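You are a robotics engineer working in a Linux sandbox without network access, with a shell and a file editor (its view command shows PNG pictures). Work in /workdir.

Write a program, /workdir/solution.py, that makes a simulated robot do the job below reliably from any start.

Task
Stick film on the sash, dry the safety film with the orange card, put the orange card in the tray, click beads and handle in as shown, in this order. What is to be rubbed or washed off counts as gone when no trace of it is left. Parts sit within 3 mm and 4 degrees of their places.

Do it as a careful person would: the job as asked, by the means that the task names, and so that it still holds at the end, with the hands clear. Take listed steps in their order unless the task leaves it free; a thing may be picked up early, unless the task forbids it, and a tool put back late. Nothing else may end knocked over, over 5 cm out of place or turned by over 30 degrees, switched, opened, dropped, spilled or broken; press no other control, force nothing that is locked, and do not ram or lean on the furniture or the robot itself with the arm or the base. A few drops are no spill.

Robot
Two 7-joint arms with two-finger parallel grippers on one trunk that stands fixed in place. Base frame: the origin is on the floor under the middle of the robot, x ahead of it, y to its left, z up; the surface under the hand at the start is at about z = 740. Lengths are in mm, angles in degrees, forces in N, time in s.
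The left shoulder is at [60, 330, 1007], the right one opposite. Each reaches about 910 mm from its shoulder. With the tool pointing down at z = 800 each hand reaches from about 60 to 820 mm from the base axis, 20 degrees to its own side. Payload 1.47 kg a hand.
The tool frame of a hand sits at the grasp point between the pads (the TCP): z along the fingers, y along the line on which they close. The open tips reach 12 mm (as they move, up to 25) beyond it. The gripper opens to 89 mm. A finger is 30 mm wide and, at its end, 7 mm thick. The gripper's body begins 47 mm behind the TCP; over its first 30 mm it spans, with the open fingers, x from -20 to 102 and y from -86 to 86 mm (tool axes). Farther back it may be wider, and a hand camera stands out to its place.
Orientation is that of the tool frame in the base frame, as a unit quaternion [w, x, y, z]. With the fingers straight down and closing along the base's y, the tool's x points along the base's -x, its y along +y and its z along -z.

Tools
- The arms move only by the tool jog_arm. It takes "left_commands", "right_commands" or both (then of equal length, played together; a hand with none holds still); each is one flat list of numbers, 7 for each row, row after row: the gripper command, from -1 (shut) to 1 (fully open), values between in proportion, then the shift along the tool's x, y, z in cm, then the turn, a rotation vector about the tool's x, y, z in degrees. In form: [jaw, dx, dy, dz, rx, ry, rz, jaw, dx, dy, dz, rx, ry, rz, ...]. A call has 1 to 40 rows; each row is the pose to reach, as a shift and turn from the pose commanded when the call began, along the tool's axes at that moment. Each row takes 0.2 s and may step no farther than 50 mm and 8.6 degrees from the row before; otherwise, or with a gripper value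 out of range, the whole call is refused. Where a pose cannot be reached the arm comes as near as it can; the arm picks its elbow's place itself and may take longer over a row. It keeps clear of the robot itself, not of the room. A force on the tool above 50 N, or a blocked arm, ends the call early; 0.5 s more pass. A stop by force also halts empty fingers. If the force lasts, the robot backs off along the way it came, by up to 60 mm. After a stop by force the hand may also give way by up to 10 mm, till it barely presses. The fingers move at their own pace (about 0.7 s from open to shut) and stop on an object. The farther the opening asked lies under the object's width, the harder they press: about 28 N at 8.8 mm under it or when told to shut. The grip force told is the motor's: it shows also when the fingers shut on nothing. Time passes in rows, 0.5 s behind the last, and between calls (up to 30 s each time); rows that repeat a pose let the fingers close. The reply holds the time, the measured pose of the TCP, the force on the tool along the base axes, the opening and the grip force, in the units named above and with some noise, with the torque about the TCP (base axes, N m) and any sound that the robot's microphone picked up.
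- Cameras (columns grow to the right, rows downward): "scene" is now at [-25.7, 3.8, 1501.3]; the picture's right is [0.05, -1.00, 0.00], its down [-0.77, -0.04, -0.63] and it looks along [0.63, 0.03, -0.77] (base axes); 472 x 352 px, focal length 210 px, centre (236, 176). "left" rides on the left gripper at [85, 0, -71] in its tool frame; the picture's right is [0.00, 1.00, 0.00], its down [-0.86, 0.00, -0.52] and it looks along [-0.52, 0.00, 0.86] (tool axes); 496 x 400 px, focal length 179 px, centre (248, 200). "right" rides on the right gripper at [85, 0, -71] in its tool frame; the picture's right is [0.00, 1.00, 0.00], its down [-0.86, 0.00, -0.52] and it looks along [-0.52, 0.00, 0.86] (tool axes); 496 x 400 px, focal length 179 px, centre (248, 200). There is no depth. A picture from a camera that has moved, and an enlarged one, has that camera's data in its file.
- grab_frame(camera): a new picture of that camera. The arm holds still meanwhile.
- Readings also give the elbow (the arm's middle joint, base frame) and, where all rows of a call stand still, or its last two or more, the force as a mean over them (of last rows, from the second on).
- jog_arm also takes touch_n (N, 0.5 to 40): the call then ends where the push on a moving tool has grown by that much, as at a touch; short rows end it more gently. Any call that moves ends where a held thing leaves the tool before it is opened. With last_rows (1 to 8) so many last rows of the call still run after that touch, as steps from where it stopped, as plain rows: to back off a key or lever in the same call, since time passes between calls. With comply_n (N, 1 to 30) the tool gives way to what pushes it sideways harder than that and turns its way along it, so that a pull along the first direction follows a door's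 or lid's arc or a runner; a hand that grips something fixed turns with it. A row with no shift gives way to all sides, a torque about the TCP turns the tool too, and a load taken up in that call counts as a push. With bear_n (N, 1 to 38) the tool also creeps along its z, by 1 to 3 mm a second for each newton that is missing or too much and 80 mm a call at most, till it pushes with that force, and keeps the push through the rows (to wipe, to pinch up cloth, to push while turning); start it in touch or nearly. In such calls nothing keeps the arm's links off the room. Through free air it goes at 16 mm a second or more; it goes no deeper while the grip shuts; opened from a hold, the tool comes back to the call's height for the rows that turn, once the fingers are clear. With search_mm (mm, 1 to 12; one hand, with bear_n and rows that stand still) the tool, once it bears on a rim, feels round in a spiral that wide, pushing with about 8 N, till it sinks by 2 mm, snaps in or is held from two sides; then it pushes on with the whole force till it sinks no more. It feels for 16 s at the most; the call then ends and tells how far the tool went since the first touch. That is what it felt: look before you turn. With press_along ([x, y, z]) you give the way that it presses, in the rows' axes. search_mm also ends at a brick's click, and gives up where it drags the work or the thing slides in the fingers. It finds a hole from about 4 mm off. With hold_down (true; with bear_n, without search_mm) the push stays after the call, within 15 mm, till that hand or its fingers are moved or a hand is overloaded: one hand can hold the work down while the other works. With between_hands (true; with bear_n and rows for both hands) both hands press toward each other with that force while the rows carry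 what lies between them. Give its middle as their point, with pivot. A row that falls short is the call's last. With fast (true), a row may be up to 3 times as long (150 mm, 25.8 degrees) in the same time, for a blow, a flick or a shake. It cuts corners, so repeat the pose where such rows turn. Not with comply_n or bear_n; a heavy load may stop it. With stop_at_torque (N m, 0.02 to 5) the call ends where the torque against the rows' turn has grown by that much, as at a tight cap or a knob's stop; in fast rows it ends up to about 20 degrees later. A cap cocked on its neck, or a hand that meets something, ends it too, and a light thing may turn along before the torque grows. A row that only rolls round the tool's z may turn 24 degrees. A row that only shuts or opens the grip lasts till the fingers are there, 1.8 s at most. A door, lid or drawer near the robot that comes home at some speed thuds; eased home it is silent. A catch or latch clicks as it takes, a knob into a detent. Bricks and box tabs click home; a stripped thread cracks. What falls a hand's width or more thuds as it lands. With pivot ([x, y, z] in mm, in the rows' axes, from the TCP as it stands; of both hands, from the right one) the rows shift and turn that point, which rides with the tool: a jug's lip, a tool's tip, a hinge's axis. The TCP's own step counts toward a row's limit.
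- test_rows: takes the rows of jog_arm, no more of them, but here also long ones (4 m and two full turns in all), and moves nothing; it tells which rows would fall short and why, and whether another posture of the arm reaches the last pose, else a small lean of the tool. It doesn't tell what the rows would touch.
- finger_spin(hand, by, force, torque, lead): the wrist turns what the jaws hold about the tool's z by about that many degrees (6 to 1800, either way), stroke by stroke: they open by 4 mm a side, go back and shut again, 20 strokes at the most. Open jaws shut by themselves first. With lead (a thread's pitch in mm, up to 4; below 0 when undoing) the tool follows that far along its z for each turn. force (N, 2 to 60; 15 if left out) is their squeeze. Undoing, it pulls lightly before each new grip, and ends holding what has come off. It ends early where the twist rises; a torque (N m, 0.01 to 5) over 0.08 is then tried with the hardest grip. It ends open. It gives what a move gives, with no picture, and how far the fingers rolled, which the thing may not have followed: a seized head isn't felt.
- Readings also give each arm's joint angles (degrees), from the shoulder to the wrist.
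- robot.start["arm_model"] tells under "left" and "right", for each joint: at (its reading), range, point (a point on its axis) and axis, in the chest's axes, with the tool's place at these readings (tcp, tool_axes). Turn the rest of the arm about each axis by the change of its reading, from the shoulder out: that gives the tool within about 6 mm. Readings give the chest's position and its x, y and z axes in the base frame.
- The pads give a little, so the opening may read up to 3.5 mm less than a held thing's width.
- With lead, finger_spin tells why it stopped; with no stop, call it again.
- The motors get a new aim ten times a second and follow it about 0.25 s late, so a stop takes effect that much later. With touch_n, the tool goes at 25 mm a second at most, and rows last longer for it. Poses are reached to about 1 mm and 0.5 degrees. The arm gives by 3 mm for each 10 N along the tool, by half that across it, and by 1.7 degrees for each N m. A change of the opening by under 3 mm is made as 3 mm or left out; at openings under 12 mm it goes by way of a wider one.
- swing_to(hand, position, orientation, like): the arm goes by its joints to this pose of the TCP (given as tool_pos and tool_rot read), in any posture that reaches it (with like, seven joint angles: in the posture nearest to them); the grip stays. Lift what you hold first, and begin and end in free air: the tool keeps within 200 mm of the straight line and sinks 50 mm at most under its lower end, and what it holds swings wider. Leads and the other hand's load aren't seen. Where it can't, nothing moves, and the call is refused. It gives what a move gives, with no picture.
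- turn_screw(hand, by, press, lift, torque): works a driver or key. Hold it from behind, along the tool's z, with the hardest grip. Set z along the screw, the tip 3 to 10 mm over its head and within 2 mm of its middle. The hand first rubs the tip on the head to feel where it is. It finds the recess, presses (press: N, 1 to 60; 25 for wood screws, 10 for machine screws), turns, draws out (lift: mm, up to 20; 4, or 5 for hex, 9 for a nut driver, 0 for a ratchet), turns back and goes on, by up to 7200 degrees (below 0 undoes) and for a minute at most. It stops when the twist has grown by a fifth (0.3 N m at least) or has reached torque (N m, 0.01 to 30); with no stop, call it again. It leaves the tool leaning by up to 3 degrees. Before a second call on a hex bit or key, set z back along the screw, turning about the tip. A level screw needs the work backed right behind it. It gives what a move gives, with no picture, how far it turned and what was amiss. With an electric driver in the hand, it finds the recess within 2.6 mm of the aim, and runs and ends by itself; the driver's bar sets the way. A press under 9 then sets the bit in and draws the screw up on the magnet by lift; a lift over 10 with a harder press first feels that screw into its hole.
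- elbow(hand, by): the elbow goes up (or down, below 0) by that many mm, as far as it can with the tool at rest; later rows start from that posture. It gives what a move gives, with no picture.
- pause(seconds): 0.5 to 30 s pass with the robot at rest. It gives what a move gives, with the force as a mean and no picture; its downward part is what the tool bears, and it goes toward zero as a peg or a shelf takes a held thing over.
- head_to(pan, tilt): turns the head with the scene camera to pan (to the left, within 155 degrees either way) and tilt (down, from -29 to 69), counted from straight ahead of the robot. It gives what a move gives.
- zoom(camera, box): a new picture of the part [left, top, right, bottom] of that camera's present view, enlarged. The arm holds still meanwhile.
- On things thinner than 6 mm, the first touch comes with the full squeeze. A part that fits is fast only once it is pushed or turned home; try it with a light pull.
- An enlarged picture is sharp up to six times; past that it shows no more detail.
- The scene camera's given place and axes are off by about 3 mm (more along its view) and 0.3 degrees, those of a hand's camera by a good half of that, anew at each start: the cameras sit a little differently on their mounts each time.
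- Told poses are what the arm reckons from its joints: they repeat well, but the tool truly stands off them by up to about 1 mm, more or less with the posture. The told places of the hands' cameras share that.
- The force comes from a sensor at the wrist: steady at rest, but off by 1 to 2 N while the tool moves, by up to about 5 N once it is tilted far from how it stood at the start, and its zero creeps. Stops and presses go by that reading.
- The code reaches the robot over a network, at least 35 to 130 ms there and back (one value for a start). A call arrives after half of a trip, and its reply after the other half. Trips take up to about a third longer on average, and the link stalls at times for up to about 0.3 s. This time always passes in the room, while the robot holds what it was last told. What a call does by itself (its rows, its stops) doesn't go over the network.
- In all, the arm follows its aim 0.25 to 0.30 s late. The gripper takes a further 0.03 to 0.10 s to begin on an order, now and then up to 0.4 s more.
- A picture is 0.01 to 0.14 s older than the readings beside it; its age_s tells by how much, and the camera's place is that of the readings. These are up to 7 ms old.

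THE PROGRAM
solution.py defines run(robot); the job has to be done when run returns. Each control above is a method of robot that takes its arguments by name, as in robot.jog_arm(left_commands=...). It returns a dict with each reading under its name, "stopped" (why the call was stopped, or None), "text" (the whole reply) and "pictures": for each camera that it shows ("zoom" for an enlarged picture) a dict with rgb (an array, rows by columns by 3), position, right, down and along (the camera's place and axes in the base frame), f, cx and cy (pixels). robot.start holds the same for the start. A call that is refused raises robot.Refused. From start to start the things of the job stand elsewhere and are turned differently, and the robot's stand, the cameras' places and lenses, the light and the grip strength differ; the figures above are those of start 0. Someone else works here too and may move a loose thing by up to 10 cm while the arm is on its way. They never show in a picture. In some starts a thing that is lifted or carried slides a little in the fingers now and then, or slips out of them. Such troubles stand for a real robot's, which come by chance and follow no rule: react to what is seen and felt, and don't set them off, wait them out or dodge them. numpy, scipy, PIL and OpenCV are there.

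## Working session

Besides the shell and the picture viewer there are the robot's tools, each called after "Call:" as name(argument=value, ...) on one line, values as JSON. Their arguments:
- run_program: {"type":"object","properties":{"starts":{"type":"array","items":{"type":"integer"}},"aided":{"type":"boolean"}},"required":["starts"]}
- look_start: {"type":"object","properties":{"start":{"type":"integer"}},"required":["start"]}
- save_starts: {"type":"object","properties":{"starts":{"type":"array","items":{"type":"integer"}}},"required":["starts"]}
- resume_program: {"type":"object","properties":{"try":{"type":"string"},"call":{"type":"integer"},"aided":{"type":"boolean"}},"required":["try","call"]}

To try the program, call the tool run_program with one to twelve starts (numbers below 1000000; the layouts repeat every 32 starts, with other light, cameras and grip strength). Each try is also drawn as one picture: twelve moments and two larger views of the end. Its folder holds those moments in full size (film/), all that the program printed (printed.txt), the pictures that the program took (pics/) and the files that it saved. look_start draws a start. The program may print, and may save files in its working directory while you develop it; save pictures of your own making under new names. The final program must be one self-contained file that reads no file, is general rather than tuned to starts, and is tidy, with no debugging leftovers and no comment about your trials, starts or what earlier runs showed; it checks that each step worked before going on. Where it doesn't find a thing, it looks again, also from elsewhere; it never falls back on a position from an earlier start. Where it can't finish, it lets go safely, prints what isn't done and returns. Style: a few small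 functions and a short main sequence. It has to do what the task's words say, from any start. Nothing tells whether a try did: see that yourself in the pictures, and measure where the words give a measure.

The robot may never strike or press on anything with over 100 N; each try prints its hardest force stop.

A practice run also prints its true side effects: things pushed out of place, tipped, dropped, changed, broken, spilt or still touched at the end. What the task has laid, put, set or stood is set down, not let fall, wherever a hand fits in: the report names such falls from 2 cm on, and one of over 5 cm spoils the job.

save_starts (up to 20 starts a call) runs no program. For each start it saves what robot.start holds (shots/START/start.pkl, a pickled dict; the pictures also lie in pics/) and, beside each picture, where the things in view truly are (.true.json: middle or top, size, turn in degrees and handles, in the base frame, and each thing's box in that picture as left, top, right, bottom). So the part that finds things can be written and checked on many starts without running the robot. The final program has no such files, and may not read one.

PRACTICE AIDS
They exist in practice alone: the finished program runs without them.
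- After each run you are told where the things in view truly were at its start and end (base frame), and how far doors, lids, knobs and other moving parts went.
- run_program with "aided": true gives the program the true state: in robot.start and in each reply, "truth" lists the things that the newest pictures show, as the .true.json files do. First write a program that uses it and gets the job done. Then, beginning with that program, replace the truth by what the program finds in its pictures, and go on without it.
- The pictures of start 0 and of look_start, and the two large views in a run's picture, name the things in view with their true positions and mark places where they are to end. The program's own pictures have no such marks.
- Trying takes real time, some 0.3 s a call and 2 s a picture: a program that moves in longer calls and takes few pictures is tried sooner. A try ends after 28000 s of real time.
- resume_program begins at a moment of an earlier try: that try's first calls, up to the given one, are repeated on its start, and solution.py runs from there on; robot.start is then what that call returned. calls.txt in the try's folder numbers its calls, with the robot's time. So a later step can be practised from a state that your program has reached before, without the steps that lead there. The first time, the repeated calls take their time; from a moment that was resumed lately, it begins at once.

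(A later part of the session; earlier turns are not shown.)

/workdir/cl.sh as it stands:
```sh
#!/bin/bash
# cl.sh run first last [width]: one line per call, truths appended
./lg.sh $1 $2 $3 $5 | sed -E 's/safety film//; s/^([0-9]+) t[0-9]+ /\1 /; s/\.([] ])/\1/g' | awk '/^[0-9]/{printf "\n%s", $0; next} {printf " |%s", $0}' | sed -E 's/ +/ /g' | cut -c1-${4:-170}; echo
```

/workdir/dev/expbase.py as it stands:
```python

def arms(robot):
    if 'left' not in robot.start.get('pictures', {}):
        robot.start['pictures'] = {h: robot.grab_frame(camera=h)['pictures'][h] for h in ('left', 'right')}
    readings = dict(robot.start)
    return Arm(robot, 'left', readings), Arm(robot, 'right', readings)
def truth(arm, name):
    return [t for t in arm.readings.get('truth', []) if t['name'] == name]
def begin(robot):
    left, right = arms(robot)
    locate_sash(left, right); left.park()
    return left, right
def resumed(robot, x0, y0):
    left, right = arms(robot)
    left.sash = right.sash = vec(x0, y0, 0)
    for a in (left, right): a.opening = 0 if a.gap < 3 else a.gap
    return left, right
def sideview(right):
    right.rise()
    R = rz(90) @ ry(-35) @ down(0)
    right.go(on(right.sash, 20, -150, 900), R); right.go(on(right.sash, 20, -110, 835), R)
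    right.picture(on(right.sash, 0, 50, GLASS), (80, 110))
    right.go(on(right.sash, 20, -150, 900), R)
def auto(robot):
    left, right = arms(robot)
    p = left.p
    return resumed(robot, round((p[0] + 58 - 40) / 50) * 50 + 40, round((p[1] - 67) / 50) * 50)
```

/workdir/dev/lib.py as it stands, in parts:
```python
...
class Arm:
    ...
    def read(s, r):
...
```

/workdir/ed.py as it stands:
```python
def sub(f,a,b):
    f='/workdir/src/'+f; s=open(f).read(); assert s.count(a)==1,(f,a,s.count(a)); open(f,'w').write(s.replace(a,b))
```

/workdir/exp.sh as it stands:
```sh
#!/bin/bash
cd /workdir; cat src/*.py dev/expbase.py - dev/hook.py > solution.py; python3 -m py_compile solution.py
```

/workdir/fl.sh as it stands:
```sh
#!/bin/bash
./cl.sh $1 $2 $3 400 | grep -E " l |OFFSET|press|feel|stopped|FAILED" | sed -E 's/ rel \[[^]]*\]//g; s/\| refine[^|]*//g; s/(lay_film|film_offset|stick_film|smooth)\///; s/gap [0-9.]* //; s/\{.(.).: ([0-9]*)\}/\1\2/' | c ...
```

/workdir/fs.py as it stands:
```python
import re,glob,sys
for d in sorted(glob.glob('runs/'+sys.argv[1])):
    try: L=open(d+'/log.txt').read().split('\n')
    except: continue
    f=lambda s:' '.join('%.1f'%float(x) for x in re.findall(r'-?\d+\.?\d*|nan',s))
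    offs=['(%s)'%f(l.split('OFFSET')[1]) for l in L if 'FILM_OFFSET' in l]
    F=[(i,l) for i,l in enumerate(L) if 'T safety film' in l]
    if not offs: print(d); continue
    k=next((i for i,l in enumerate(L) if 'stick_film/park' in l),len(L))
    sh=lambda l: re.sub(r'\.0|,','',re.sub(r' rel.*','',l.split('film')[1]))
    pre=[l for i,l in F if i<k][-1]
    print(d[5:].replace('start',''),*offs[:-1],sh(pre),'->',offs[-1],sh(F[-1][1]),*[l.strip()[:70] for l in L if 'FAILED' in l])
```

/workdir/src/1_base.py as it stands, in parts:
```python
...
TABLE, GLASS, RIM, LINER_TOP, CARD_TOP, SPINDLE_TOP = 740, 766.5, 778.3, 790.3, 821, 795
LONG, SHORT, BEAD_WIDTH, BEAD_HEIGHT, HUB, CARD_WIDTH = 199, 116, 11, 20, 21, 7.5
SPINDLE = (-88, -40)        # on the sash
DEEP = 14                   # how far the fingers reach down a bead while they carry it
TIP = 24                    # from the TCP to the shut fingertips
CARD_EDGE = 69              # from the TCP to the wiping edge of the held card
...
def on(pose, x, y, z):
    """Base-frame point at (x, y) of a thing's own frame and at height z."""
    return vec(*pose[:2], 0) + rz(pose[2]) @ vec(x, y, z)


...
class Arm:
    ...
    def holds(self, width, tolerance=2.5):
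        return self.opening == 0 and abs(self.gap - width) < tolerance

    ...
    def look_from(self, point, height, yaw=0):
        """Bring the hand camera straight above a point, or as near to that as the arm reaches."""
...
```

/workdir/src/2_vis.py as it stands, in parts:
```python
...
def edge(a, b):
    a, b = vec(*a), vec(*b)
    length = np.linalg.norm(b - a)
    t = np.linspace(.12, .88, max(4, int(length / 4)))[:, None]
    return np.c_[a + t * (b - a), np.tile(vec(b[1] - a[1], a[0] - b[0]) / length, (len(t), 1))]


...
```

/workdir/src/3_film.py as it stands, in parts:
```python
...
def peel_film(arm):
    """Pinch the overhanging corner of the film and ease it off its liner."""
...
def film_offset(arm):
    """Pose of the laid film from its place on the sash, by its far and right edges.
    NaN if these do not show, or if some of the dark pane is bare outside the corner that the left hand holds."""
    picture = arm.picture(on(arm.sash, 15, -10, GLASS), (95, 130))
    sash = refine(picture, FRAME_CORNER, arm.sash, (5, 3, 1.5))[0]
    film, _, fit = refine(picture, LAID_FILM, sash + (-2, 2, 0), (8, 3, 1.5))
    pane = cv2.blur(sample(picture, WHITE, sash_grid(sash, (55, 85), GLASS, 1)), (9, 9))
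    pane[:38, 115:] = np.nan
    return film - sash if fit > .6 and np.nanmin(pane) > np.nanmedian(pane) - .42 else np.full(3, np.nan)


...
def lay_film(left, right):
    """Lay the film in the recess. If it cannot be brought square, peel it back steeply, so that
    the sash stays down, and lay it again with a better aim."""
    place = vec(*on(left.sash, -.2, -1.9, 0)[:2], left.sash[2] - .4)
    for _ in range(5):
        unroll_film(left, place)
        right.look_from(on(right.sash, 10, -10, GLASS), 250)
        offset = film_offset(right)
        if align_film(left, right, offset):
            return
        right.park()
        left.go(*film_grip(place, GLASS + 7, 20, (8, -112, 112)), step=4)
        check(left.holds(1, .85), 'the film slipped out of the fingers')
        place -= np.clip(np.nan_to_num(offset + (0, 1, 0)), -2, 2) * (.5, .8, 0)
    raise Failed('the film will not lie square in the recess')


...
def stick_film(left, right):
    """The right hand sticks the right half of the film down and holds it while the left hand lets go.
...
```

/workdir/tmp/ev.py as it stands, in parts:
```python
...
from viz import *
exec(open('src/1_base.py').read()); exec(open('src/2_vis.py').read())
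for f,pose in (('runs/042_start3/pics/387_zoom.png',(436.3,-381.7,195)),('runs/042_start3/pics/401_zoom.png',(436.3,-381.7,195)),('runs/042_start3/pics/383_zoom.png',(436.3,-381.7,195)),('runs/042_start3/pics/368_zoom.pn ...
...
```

Call:
run_program(starts=[38,97,101,128,129,130,131,132], aided=true)

```text
start 38: the program ran to its end; ended at 184 s after 111 calls; force stops 0; side effects: none; picture: runs/064_start38/film.png
truly, at the start (base frame, mm): safety film middle [644.0, 310.0, 790.0], turned -90.0 degrees; orange card middle [463.0, 235.0, 785.0], turned -90.0 degrees; tray top [524.0, 433.0, 744.0], turned -84.0 degrees; long bead middle [557.0, -244.0, 745.0], turned 159.0 degrees; short bead middle [626.0, -430.0, 745.0], turned 71.0 degrees; long bead middle [698.0, -353.0, 745.0], turned -170.0 degrees; short bead middle [759.0, -135.0, 745.0], turned 174.0 degrees; sash handle middle [437.0, 2.0, 749.0], turned -76.0 degrees; small sash middle [590.0, 0.0, 773.0], turned -90.0 degrees; drip tray middle [524.0, 433.0, 751.0], turned -84.0 degrees
truly, at the end (base frame, mm): safety film middle [590.0, 0.0, 767.0], turned -89.0 degrees; orange card middle [463.0, 235.0, 785.0], turned -90.0 degrees; tray top [524.0, 433.0, 744.0], turned -84.0 degrees; long bead middle [557.0, -244.0, 745.0], turned 159.0 degrees; short bead middle [626.0, -430.0, 745.0], turned 71.0 degrees; long bead middle [698.0, -353.0, 745.0], turned -170.0 degrees; short bead middle [759.0, -135.0, 745.0], turned 174.0 degrees; sash handle middle [437.0, 2.0, 749.0], turned -76.0 degrees; drip tray middle [524.0, 433.0, 751.0], turned -84.0 degrees

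start 97: the program ran to its end; ended at 178 s after 103 calls; force stops 0; side effects: none; picture: runs/064_start97/film.png
truly, at the start (base frame, mm): safety film middle [644.0, 210.0, 790.0], turned -90.0 degrees; orange card middle [463.0, 135.0, 785.0], turned -90.0 degrees; tray top [458.0, 302.0, 744.0], turned -87.0 degrees; long bead middle [491.0, -311.0, 745.0], turned -4.0 degrees; short bead middle [538.0, -455.0, 745.0], turned -3.0 degrees; long bead middle [738.0, -444.0, 750.0], turned -94.0 degrees; short bead middle [439.0, -118.0, 745.0], turned -1.0 degrees; sash handle middle [788.0, -418.0, 749.0], turned 104.0 degrees; small sash middle [590.0, -100.0, 773.0], turned -90.0 degrees; drip tray middle [458.0, 302.0, 751.0], turned -87.0 degrees
truly, at the end (base frame, mm): safety film middle [590.0, -98.0, 769.0], turned -90.0 degrees; orange card middle [463.0, 135.0, 785.0], turned -90.0 degrees; tray top [458.0, 302.0, 744.0], turned -87.0 degrees; long bead middle [491.0, -311.0, 745.0], turned -4.0 degrees; short bead middle [538.0, -455.0, 745.0], turned -3.0 degrees; long bead middle [738.0, -444.0, 750.0], turned -94.0 degrees; short bead middle [439.0, -118.0, 745.0], turned -1.0 degrees; sash handle middle [788.0, -418.0, 749.0], turned 104.0 degrees; drip tray middle [458.0, 302.0, 751.0], turned -87.0 degrees

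start 101: the program ran to its end; ended at 185 s after 103 calls; force stops 0; side effects: none; picture: runs/064_start101/film.png
truly, at the start (base frame, mm): safety film middle [594.0, 260.0, 790.0], turned -90.0 degrees; orange card middle [413.0, 185.0, 785.0], turned -90.0 degrees; tray top [455.0, 372.0, 744.0], turned -56.0 degrees; long bead middle [480.0, -505.0, 745.0], turned -166.0 degrees; short bead middle [395.0, -396.0, 745.0], turned 136.0 degrees; long bead middle [758.0, -383.0, 745.0], turned -26.0 degrees; short bead middle [533.0, -356.0, 745.0], turned 79.0 degrees; sash handle middle [625.0, -327.0, 749.0], turned -94.0 degrees; drip tray middle [455.0, 372.0, 751.0], turned -56.0 degrees; small sash middle [540.0, -50.0, 773.0], turned -90.0 degrees
truly, at the end (base frame, mm): safety film middle [540.0, -50.0, 767.0], turned -91.0 degrees; orange card middle [413.0, 185.0, 785.0], turned -90.0 degrees; tray top [455.0, 372.0, 744.0], turned -56.0 degrees; long bead middle [480.0, -505.0, 745.0], turned -166.0 degrees; short bead middle [395.0, -396.0, 745.0], turned 136.0 degrees; long bead middle [758.0, -383.0, 745.0], turned -26.0 degrees; short bead middle [533.0, -356.0, 745.0], turned 79.0 degrees; sash handle middle [625.0, -327.0, 749.0], turned -94.0 degrees; drip tray middle [455.0, 372.0, 751.0], turned -56.0 degrees

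start 128: the program ran to its end; ended at 186 s after 105 calls; force stops 0; side effects: none; picture: runs/064_start128/film.png
truly, at the start (base frame, mm): safety film middle [644.0, 210.0, 790.0], turned -90.0 degrees; orange card middle [463.0, 135.0, 785.0], turned -90.0 degrees; tray top [512.0, 312.0, 744.0], turned -102.0 degrees; long bead middle [779.0, -457.0, 745.0], turned -91.0 degrees; short bead middle [423.0, -88.0, 745.0], turned -173.0 degrees; long bead middle [735.0, -357.0, 745.0], turned -88.0 degrees; short bead middle [438.0, -338.0, 745.0], turned 168.0 degrees; sash handle middle [617.0, -383.0, 749.0], turned 42.0 degrees; small sash middle [590.0, -100.0, 773.0], turned -90.0 degrees; drip tray middle [512.0, 312.0, 751.0], turned -102.0 degrees
truly, at the end (base frame, mm): safety film middle [591.0, -101.0, 767.0], turned -89.0 degrees; orange card middle [463.0, 135.0, 785.0], turned -90.0 degrees; tray top [512.0, 312.0, 744.0], turned -102.0 degrees; long bead middle [779.0, -457.0, 745.0], turned -91.0 degrees; short bead middle [423.0, -88.0, 745.0], turned -173.0 degrees; long bead middle [735.0, -357.0, 745.0], turned -88.0 degrees; short bead middle [438.0, -338.0, 745.0], turned 168.0 degrees; sash handle middle [617.0, -383.0, 749.0], turned 42.0 degrees; drip tray middle [512.0, 312.0, 751.0], turned -102.0 degrees

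start 129: the program ran to its end; ended at 178 s after 101 calls; force stops 0; side effects: none; picture: runs/064_start129/film.png
truly, at the start (base frame, mm): safety film middle [644.0, 210.0, 790.0], turned -90.0 degrees; orange card middle [463.0, 135.0, 785.0], turned -90.0 degrees; tray top [458.0, 302.0, 744.0], turned -87.0 degrees; long bead middle [491.0, -311.0, 745.0], turned -4.0 degrees; short bead middle [538.0, -455.0, 745.0], turned -3.0 degrees; long bead middle [738.0, -444.0, 750.0], turned -94.0 degrees; short bead middle [439.0, -118.0, 745.0], turned -1.0 degrees; sash handle middle [788.0, -418.0, 749.0], turned 104.0 degrees; small sash middle [590.0, -100.0, 773.0], turned -90.0 degrees; drip tray middle [458.0, 302.0, 751.0], turned -87.0 degrees
truly, at the end (base frame, mm): safety film middle [590.0, -100.0, 767.0], turned -91.0 degrees; orange card middle [463.0, 135.0, 785.0], turned -90.0 degrees; tray top [458.0, 302.0, 744.0], turned -87.0 degrees; long bead middle [491.0, -311.0, 745.0], turned -4.0 degrees; short bead middle [538.0, -455.0, 745.0], turned -3.0 degrees; long bead middle [738.0, -444.0, 750.0], turned -94.0 degrees; short bead middle [439.0, -118.0, 745.0], turned -1.0 degrees; sash handle middle [788.0, -418.0, 749.0], turned 104.0 degrees; drip tray middle [458.0, 302.0, 751.0], turned -87.0 degrees

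start 130: the program ran to its end; ended at 184 s after 111 calls; force stops 0; side effects: none; picture: runs/064_start130/film.png
truly, at the start (base frame, mm): safety film middle [644.0, 310.0, 790.0], turned -90.0 degrees; orange card middle [463.0, 235.0, 785.0], turned -90.0 degrees; tray top [512.0, 432.0, 744.0], turned -101.0 degrees; long bead middle [666.0, -368.0, 745.0], turned -114.0 degrees; short bead middle [452.0, -220.0, 745.0], turned 71.0 degrees; long bead middle [767.0, -136.0, 745.0], turned -106.0 degrees; short bead middle [428.0, -57.0, 745.0], turned -170.0 degrees; sash handle middle [483.0, -342.0, 749.0], turned -128.0 degrees; drip tray middle [512.0, 432.0, 751.0], turned -101.0 degrees; small sash middle [590.0, 0.0, 773.0], turned -90.0 degrees
truly, at the end (base frame, mm): safety film middle [592.0, 2.0, 769.0], turned -90.0 degrees; orange card middle [463.0, 235.0, 785.0], turned -90.0 degrees; tray top [512.0, 432.0, 744.0], turned -101.0 degrees; long bead middle [666.0, -368.0, 745.0], turned -114.0 degrees; short bead middle [452.0, -220.0, 745.0], turned 71.0 degrees; long bead middle [767.0, -136.0, 745.0], turned -106.0 degrees; short bead middle [428.0, -57.0, 745.0], turned -170.0 degrees; sash handle middle [483.0, -342.0, 749.0], turned -128.0 degrees; drip tray middle [512.0, 432.0, 751.0], turned -101.0 degrees

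start 131: the program ran to its end; ended at 173 s after 100 calls; force stops 0; side effects: none; picture: runs/064_start131/film.png
truly, at the start (base frame, mm): safety film middle [594.0, 160.0, 790.0], turned -90.0 degrees; orange card middle [413.0, 85.0, 785.0], turned -90.0 degrees; tray top [434.0, 233.0, 744.0], turned -89.0 degrees; long bead middle [592.0, -569.0, 745.0], turned 17.0 degrees; short bead middle [380.0, -224.0, 745.0], turned 164.0 degrees; long bead middle [678.0, -410.0, 745.0], turned 67.0 degrees; short bead middle [590.0, -411.0, 745.0], turned 9.0 degrees; sash handle middle [497.0, -393.0, 749.0], turned -44.0 degrees; small sash middle [540.0, -150.0, 773.0], turned -90.0 degrees; drip tray middle [434.0, 233.0, 751.0], turned -89.0 degrees
truly, at the end (base frame, mm): safety film middle [539.0, -151.0, 767.0], turned -90.0 degrees; orange card middle [413.0, 85.0, 785.0], turned -90.0 degrees; tray top [434.0, 233.0, 744.0], turned -89.0 degrees; long bead middle [592.0, -569.0, 745.0], turned 17.0 degrees; short bead middle [380.0, -224.0, 745.0], turned 164.0 degrees; long bead middle [678.0, -410.0, 745.0], turned 67.0 degrees; short bead middle [590.0, -411.0, 745.0], turned 9.0 degrees; sash handle middle [497.0, -393.0, 749.0], turned -44.0 degrees; drip tray middle [434.0, 233.0, 751.0], turned -89.0 degrees

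start 132: the program ran to its end; ended at 195 s after 101 calls; force stops 0; side effects: none; picture: runs/064_start132/film.png
truly, at the start (base frame, mm): safety film middle [644.0, 260.0, 790.0], turned -90.0 degrees; orange card middle [463.0, 185.0, 785.0], turned -90.0 degrees; tray top [508.0, 372.0, 744.0], turned -115.0 degrees; long bead middle [442.0, -283.0, 745.0], turned 100.0 degrees; short bead middle [421.0, -56.0, 745.0], turned 6.0 degrees; long bead middle [756.0, -291.0, 745.0], turned 71.0 degrees; short bead middle [577.0, -354.0, 745.0], turned 85.0 degrees; sash handle middle [598.0, -428.0, 749.0], turned -153.0 degrees; drip tray middle [508.0, 372.0, 751.0], turned -115.0 degrees; small sash middle [590.0, -50.0, 773.0], turned -90.0 degrees
truly, at the end (base frame, mm): safety film middle [591.0, -51.0, 767.0], turned -89.0 degrees; orange card middle [463.0, 185.0, 785.0], turned -90.0 degrees; tray top [508.0, 372.0, 744.0], turned -115.0 degrees; long bead middle [442.0, -283.0, 745.0], turned 100.0 degrees; short bead middle [421.0, -56.0, 745.0], turned 6.0 degrees; long bead middle [756.0, -291.0, 745.0], turned 71.0 degrees; short bead middle [577.0, -354.0, 745.0], turned 85.0 degrees; sash handle middle [598.0, -428.0, 749.0], turned -153.0 degrees; drip tray middle [508.0, 372.0, 751.0], turned -115.0 degrees
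```

```bash
cd /workdir; python3 fs.py '064*'
```

```text
064_101 (1.2 -0.4 -0.1) (0.9 -0.8 -0.8) (0.6 -0.9 -0.5)  (540 -50 770) -91 2 (766 773) -> (0.5 -0.5 -1.1)  (540 -50 767) -91 0 (766 767)
064_128 (1.2 0.2 1.2) (0.6 -0.9 1.1) (0.6 -0.9 1.0) (0.6 -0.9 0.8)  (591 -101 769) -89 5 (766 771) -> (0.9 -0.7 0.7)  (591 -101 767) -89 0 (766 767)
064_129 (0.4 -0.7 -0.7) (-0.0 -0.9 -0.8)  (590 -100 768) -91 3 (766 769) -> (0.2 -0.6 -0.6)  (590 -100 767) -91 0 (766 767)
064_130 (2.9 -0.6 2.4) (1.0 0.4 0.9) (1.4 -4.4 0.6) (1.2 -1.5 0.7) (1.1 -1.0 0.6) (1.4 -2.0 0.7) (1.2 -1.3 0.6)  (592 2 769) -90 6 (766 771) -> (2.5 1.5 -0.0)  (592 2 769) -90 6 (766 771)
064_131 (-0.6 -0.9 -0.4) (-0.6 -1.4 -0.4)  (539 -151 768) -90 3 (766 770) -> (-0.7 -0.8 0.2)  (539 -151 767) -90 0 (766 767)
064_132 (0.7 0.2 0.8) (0.9 -1.0 0.7)  (591 -51 767) -89 1 (766 768) -> (0.9 -0.7 0.8)  (591 -51 767) -89 0 (766 767)
064_38 (0.5 -1.8 0.6) (0.0 0.1 1.1) (1.1 0.6 0.6) (1.1 0.7 0.5) (1.1 0.7 0.5) (1.1 0.7 0.5) (1.2 -0.9 0.5)  (590 0 769) -89 3 (766 771) -> (0.4 -0.5 1.0)  (590 0 767) -89 0 (766 767)
064_97 (nan nan nan) (4.7 -4.6 1.7) (0.2 -1.1 0.3)  (590 -98 769) -90 6 (766 772) -> (0.6 1.9 0.2)  (590 -98 769) -90 6 (766 771)
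```

```bash
cd /workdir; ./fl.sh 064_start97 55 105; echo; ./fl.sh 064_start130 62 115
```

```text
55 l unroll_film/go [533.8 -33.1 811.3] F [1 0 0] | T (595, -99, 789) -85 23 (766, 812)
56 l unroll_film/feel t2 [534.1 -32.8 803.2] F [0 0 1] | T (593, -99, 785) -87 19 (766, 804)
59 r picture [531.3 -109.7 929.3] F [1 0 0] | FILM_OFFSET [4.67 -4.57 1.67]
60 l align_film/align_film [531.5 -31.1 804] F [1 -3 0] | T (590, -98, 785) -88 19 (766, 804)
61 r picture [531.3 -109.8 929.4] F [1 0 0] | FILM_OFFSET [0.19 -1.09 0.27]
65 r touch/feel t3 [634.4 -172.8 793.7] F [0 0 0] TOUCH | T (591, -97, 785) -89 8 (766, 804)
66 r press_film/press b7 [635 -172.3 790.2] F [-2 0 8] | T (590, -98, 786) -89 7 (766, 805)
71 r touch/feel t3 [633.8 -134.3 790.4] F [0 0 0] TOUCH | T (590, -98, 786) -90 7 (766, 805)
72 r press_film/press b7 [634.7 -134.1 790.3] F [-2 -1 7] | T (591, -98, 786) -90 7 (766, 805)
73 l grip [531.6 -30.7 804.3] F [1 0 0] | T (591, -98, 783) -90 6 (766, 800)
74 l go [492.4 -30.3 837] F [0 0 0] | T (590, -98, 770) -90 6 (766, 773)
75 l rise/go [493.5 -29.6 866.1] F [0 0 1] 
76 l rise/go [493 -30 940.2] F [0 0 0] 
77 l go [492.8 150.2 940.3] F [1 0 0] | T (590, -98, 769) -90 6 (766, 772)
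78 l park/swing [299.2 450.3 1049.9] F [0 0 0] 
83 r touch/feel t3 [633.6 -26.6 790.6] F [0 0 0] TOUCH | T (590, -98, 769) -90 6 (766, 771)
84 r press_film/press b7 [634.1 -26.1 790.2] F [-2 -2 7] 
89 r touch/feel t3 [543.6 -27.5 790.4] F [0 0 0] TOUCH
90 r press_film/press b7 [544 -27.2 790.3] F [-1 -2 6] 
95 r touch/feel t3 [545.1 -173.3 790.6] F [0 0 0] TOUCH
96 r press_film/press b7 [545.3 -173.3 790.5] F [-3 -1 6] 
102 r picture [531.2 -109.8 929.5] F [1 0 0] | FILM_OFFSET [0.56 1.87 0.22]

62 l align_film/align_film [531.5 68.2 803.5] F [-2 -3 0] | T (592, 1, 785) -89 6 (766, 803)
63 r picture [530.8 -10.6 929.3] F [0 0 0] | T (592, 2, 785) -89 7 (766, 803) | FILM_OFFSET [1.18 -1.49 0.68]
64 l align_film/align_film [531.3 68.7 803.3] F [-3 -3 0] 
65 r picture [530.8 -10.5 929.3] F [0 0 -1] | FILM_OFFSET [1.15 -0.98 0.63]
66 l align_film/align_film [532.1 68.3 802.5] F [-3 -2 0] | T (593, 2, 784) -89 9 (766, 802)
67 r picture [530.8 -10.5 929.3] F [0 0 -1] | FILM_OFFSET [1.39 -1.98 0.68]
68 l align_film/align_film [532 68.7 803] F [-2 -3 0] | T (592, 2, 785) -89 9 (766, 803)
69 r picture [530.8 -10.5 929.3] F [0 0 0] | FILM_OFFSET [1.2 -1.28 0.55]
73 r touch/feel t3 [635.5 -72.7 791.3] F [0 0 0] TOUCH | T (592, 3, 784) -90 6 (766, 802)
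74 r press_film/press b7 [636 -72.5 791] F [-2 -2 7] 
79 r touch/feel t3 [635.1 -34.3 791.3] F [0 0 1] TOUCH
80 r press_film/press b7 [635.3 -34.2 791.2] F [-4 -2 8] 
81 l grip [531.9 69.5 802.7] F [-2 0 0] | T (592, 3, 782) -90 6 (766, 797)
82 l go [493.4 69.8 835.1] F [-2 0 0] | T (592, 2, 769) -90 6 (766, 771)
83 l rise/go [493.4 69.4 864.9] F [-2 0 0] 
84 l rise/go [493.9 69.2 940.6] F [-2 0 1] 
85 l go [493 250.6 940.1] F [-2 0 0] 
86 l park/swing [299.3 449.7 1050.3] F [0 0 0] 
91 r touch/feel t3 [635.3 72.7 791.6] F [0 0 0] TOUCH
92 r press_film/press b7 [635.4 72.7 791.5] F [-3 -1 7] 
97 r touch/feel t3 [545.2 73.2 791.2] F [0 0 0] TOUCH
98 r press_film/press b7 [545.4 73.5 791] F [-4 -3 8] 
103 r touch/feel t3 [545.5 -72.8 791.3] F [0 0 0] TOUCH
104 r press_film/press b7 [545.6 -72.6 791.3] F [-3 -2 6] 
110 r picture [532.1 -9.7 929.3] F [0 0 -1] | FILM_OFFSET [2.45 1.53 -0.02]
```

```bash
cd /workdir; ls runs/064_start97/pics | tail -8; ls runs/064_start130/pics | tail -10; cat pics.py mont.py
```

```text
057_zoom.json
057_zoom.png
075_zoom.json
075_zoom.png
078_zoom.json
078_zoom.png
126_zoom.json
126_zoom.png
080_zoom.json
080_zoom.png
082_zoom.json
082_zoom.png
084_zoom.json
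084_zoom.png
086_zoom.json
086_zoom.png
134_zoom.json
134_zoom.png
# pics.py run regex first count -> file names of the zoom pictures whose log line matches
import re,glob,sys
d='runs/'+sys.argv[1]; zs=sorted(glob.glob(d+'/pics/*_zoom.png')); k=-1; fs=[]; L=open(d+'/log.txt').read().split('\n')
for i,l in enumerate(L):
    m=re.match(r'(\d+) t\d+ (.) (\S*picture) ',l)
    if m:
        k+=1
        if re.search(sys.argv[2],l) and int(m.group(1))>=int(sys.argv[3]): fs.append(zs[k])
print(*fs[:int(sys.argv[4])])
import sys
from PIL import Image, ImageDraw
def mont(out, files, cols=2, scale=1.0, rot=False):
    ims=[Image.open(f).convert('RGB') for f in files]
    if rot: ims=[i.rotate(180) for i in ims]
    ims=[i.resize((int(i.width*scale),int(i.height*scale)),Image.LANCZOS) for i in ims]
    w=max(i.width for i in ims);h=max(i.height for i in ims)
    rows=(len(ims)+cols-1)//cols
    M=Image.new('RGB',(w*cols,h*rows))
    for k,i in enumerate(ims):
        d=ImageDraw.Draw(i); d.text((2,2),files[k].split('/')[-1],fill=(255,255,0))
        M.paste(i,((k%cols)*w,(k//cols)*h))
    M.save(out)
if __name__=='__main__':
    mont(sys.argv[1],sys.argv[4:],int(sys.argv[2]),abs(float(sys.argv[3])),float(sys.argv[3])<0)
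```

```bash
cd /workdir; python3 mont.py tmp/m.png 3 1 runs/064_start97/pics/{075,078,126}_zoom.png runs/064_start130/pics/{080,086,134}_zoom.png; python3 -c "
from PIL import Image; print(Image.open('tmp/m.png').size)"
```

```text
(1488, 800)
```

View /workdir/tmp/m.png

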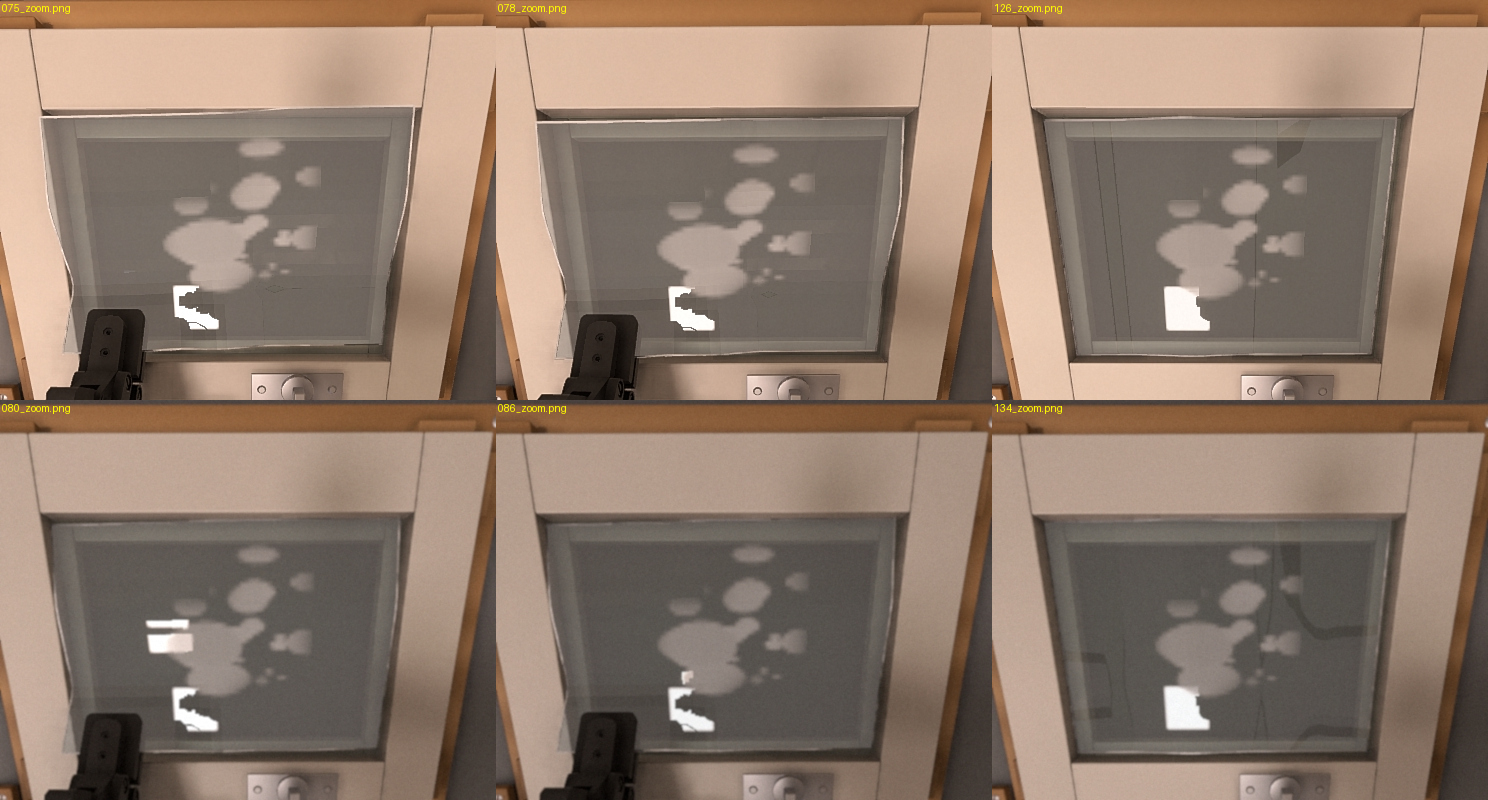

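```bash
cd /workdir; ./exp.sh <<'E'
def run(robot):
    left, right = auto(robot)
    for x, y, h in ((10, -10, 250), (30, -60, 250), (45, -75, 250), (50, -85, 250), (45, -75, 300), (40, -70, 330), (60, -92, 250)):
        right.look_from(on(right.sash, x, y, GLASS), h)
        print(x, y, h, film_offset(right).round(2))
E
```

```text
(no output)
```

Call:
resume_program(try="064_start97", call=61, aided=true)

```text
start 97: the program ran to its end; ended at 132 s after 23 calls; force stops 0; side effects: sash film is still touched; picture: runs/065_start97/film.png
truly, at the start (base frame, mm): safety film middle [644.0, 210.0, 790.0], turned -90.0 degrees; orange card middle [463.0, 135.0, 785.0], turned -90.0 degrees; tray top [458.0, 302.0, 744.0], turned -87.0 degrees; long bead middle [491.0, -311.0, 745.0], turned -4.0 degrees; short bead middle [538.0, -455.0, 745.0], turned -3.0 degrees; long bead middle [738.0, -444.0, 750.0], turned -94.0 degrees; short bead middle [439.0, -118.0, 745.0], turned -1.0 degrees; sash handle middle [788.0, -418.0, 749.0], turned 104.0 degrees; small sash middle [590.0, -100.0, 773.0], turned -90.0 degrees; drip tray middle [458.0, 302.0, 751.0], turned -87.0 degrees
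truly, at the end (base frame, mm): safety film middle [590.0, -98.0, 785.0], turned -88.0 degrees; orange card middle [463.0, 135.0, 785.0], turned -90.0 degrees; long bead middle [491.0, -311.0, 745.0], turned -4.0 degrees; short bead middle [538.0, -455.0, 745.0], turned -3.0 degrees; long bead middle [738.0, -444.0, 750.0], turned -94.0 degrees; short bead middle [439.0, -118.0, 745.0], turned -1.0 degrees; sash handle middle [788.0, -418.0, 749.0], turned 104.0 degrees; small sash middle [590.0, -100.0, 773.0], turned -90.0 degrees; drip tray middle [458.0, 302.0, 751.0], turned -87.0 degrees; sash leaflet middle [925.0, -105.0, 873.0], turned -90.0 degrees
10 -10 250 [ 0.02 -0.94  0.34]
30 -60 250 [-0.68  0.82  0.71]
45 -75 250 [-1.28  1.45  0.92]
50 -85 250 [-1.51  1.83  0.99]
45 -75 300 [-1.54  1.47  1.  ]
40 -70 330 [-1.48  1.38  0.89]
60 -92 250 [-2.    2.02  1.03]
```

Call:
resume_program(try="064_start130", call=69, aided=true)

```text
start 130: the program ran to its end; ended at 136 s after 23 calls; force stops 0; side effects: sash film is still touched; picture: runs/066_start130/film.png
truly, at the start (base frame, mm): safety film middle [644.0, 310.0, 790.0], turned -90.0 degrees; orange card middle [463.0, 235.0, 785.0], turned -90.0 degrees; tray top [512.0, 432.0, 744.0], turned -101.0 degrees; long bead middle [666.0, -368.0, 745.0], turned -114.0 degrees; short bead middle [452.0, -220.0, 745.0], turned 71.0 degrees; long bead middle [767.0, -136.0, 745.0], turned -106.0 degrees; short bead middle [428.0, -57.0, 745.0], turned -170.0 degrees; sash handle middle [483.0, -342.0, 749.0], turned -128.0 degrees; drip tray middle [512.0, 432.0, 751.0], turned -101.0 degrees; small sash middle [590.0, 0.0, 773.0], turned -90.0 degrees
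truly, at the end (base frame, mm): safety film middle [592.0, 2.0, 784.0], turned -89.0 degrees; orange card middle [463.0, 235.0, 785.0], turned -90.0 degrees; long bead middle [666.0, -368.0, 745.0], turned -114.0 degrees; short bead middle [452.0, -220.0, 745.0], turned 71.0 degrees; long bead middle [767.0, -136.0, 745.0], turned -106.0 degrees; short bead middle [428.0, -57.0, 745.0], turned -170.0 degrees; sash handle middle [483.0, -342.0, 749.0], turned -128.0 degrees; small sash middle [590.0, 1.0, 773.0], turned -90.0 degrees; sash leaflet middle [935.0, -13.0, 873.0], turned -88.0 degrees
10 -10 250 [ 1.45 -1.43  0.39]
30 -60 250 [1.12 0.09 0.35]
45 -75 250 [1.03 0.65 0.2 ]
50 -85 250 [1.02 0.99 0.32]
45 -75 300 [1.08 0.99 0.45]
40 -70 330 [0.87 1.12 0.38]
60 -92 250 [0.79 1.37 0.25]
```

```bash
cd /workdir; for r in 065_start97 066_start130; do cat runs/$r/printed.txt; grep -E "refine" runs/$r/log.txt | awk 'NR%2==0' | cut -c1-70; done; python3 mont.py tmp/m.png 3 1 $(ls runs/065_start97/pics/*zoom.png | tail -7 | sed -n '3p;4p;6p') $(ls runs/066_start130/pics/*zoom.png | tail -7 | sed -n '3p;4p;6p')
```

```text
10 -10 250 [ 0.02 -0.94  0.34]
30 -60 250 [-0.68  0.82  0.71]
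45 -75 250 [-1.28  1.45  0.92]
50 -85 250 [-1.51  1.83  0.99]
45 -75 300 [-1.54  1.47  1.  ]
40 -70 330 [-1.48  1.38  0.89]
60 -92 250 [-2.    2.02  1.03]
      refine [ 590.52 -102.26    0.74] 1.0 0.86
      refine [589.26 -99.87   1.12] 1.0 0.94
      refine [588.68 -99.25   1.3 ] 1.0 0.96
      refine [588.31 -98.9    1.35] 1.0 0.97
      refine [588.16 -99.15   1.35] 1.0 0.96
      refine [588.5  -99.36   1.24] 1.0 0.95
      refine [587.88 -98.07   1.37] 1.0 1.0
10 -10 250 [ 1.45 -1.43  0.39]
30 -60 250 [1.12 0.09 0.35]
45 -75 250 [1.03 0.65 0.2 ]
50 -85 250 [1.02 0.99 0.32]
45 -75 300 [1.08 0.99 0.45]
40 -70 330 [0.87 1.12 0.38]
60 -92 250 [0.79 1.37 0.25]
      refine [590.7    1.46   0.56] 1.0 0.77
      refine [590.56   2.     0.54] 1.0 0.99
      refine [590.7    2.69   0.41] 1.0 1.0
      refine [590.74   2.8    0.52] 1.0 0.91
      refine [590.73   3.16   0.61] 1.0 0.87
      refine [590.78   2.97   0.56] 1.0 0.78
      refine [590.81   3.32   0.39] 1.0 0.97
```

View /workdir/tmp/m.png

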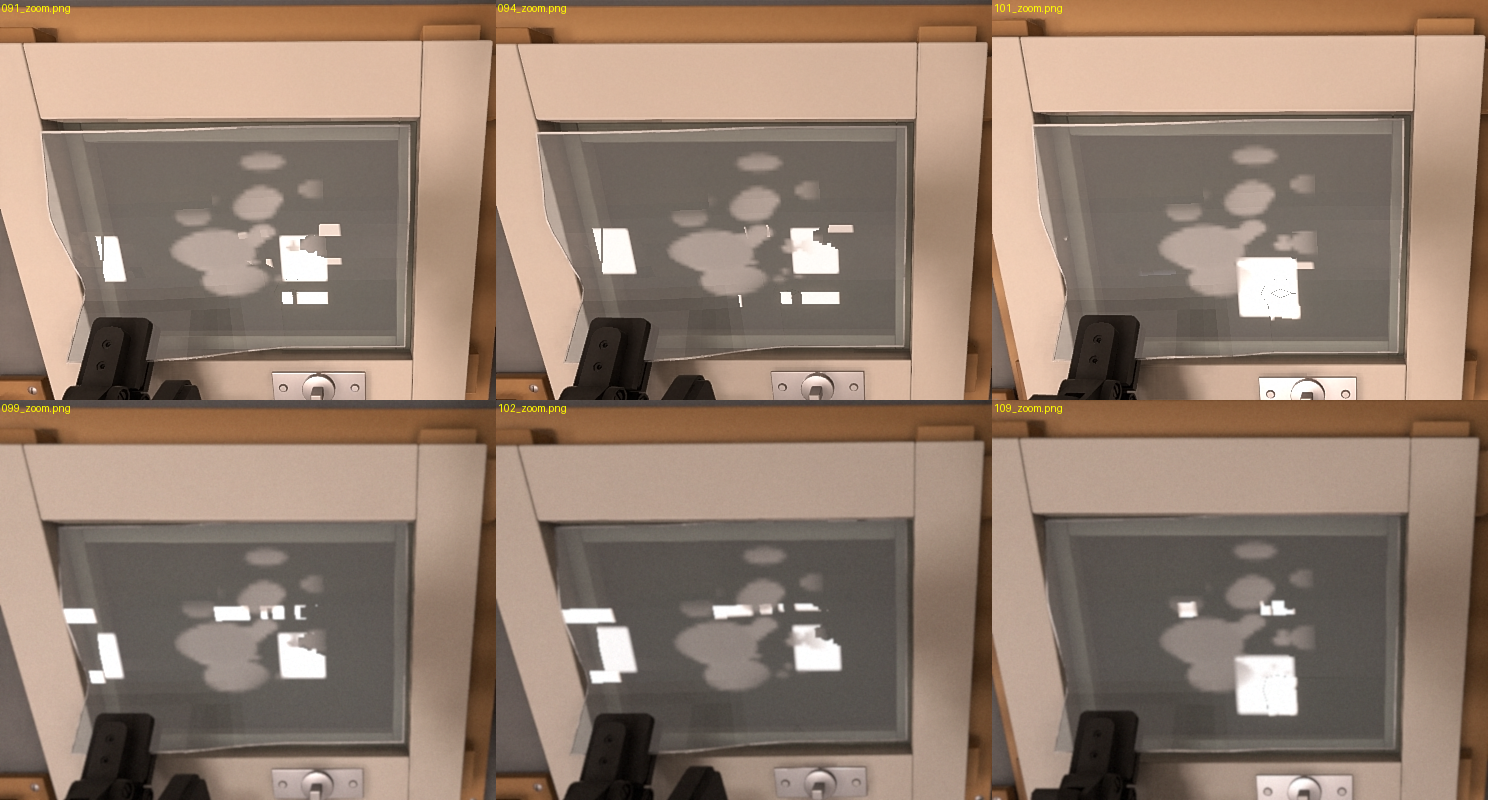

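```bash
cd /workdir; python3 - <<'E'
from ed import sub
sub('3_film.py', '''    NaN if these do not show, or if some of the dark pane is bare outside the corner that the left hand holds."""
    picture = arm.picture(on(arm.sash, 15, -10, GLASS), (95, 130))
''', '''    NaN if these do not show, or if some of the dark pane is bare outside the corner that the left hand holds.
    The camera has to be above FILM_VIEW, where a wave does not seem to shift the right edge."""
    picture = arm.picture(on(arm.sash, 15, -10, GLASS), (95, 130))
''')
s=open('src/3_film.py').read().replace('on(right.sash, 10, -10, GLASS), 250','on(right.sash, *FILM_VIEW, GLASS), 250'); open('src/3_film.py','w').write(s)
sub('1_base.py','SPINDLE = (-88, -40)        # on the sash\n','SPINDLE = (-88, -40)        # on the sash\nFILM_VIEW = (10, -88)       # on the sash\n')
E
./exp.sh <<'E'
_af = align_film
def align_film(left, right, offset):
    align_film.n += 1
    if align_film.n == 1 and int(abs(left.readings['head pan, tilt'][0] * 0 + left.sash[0] * 100)) % 2:
        return False
    return _af(left, right, offset)
align_film.n = 0
def run(robot):
    left, right = begin(robot)
    peel_film(left); lay_film(left, right); stick_film(left, right)
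E
```

```text
(no output)
```

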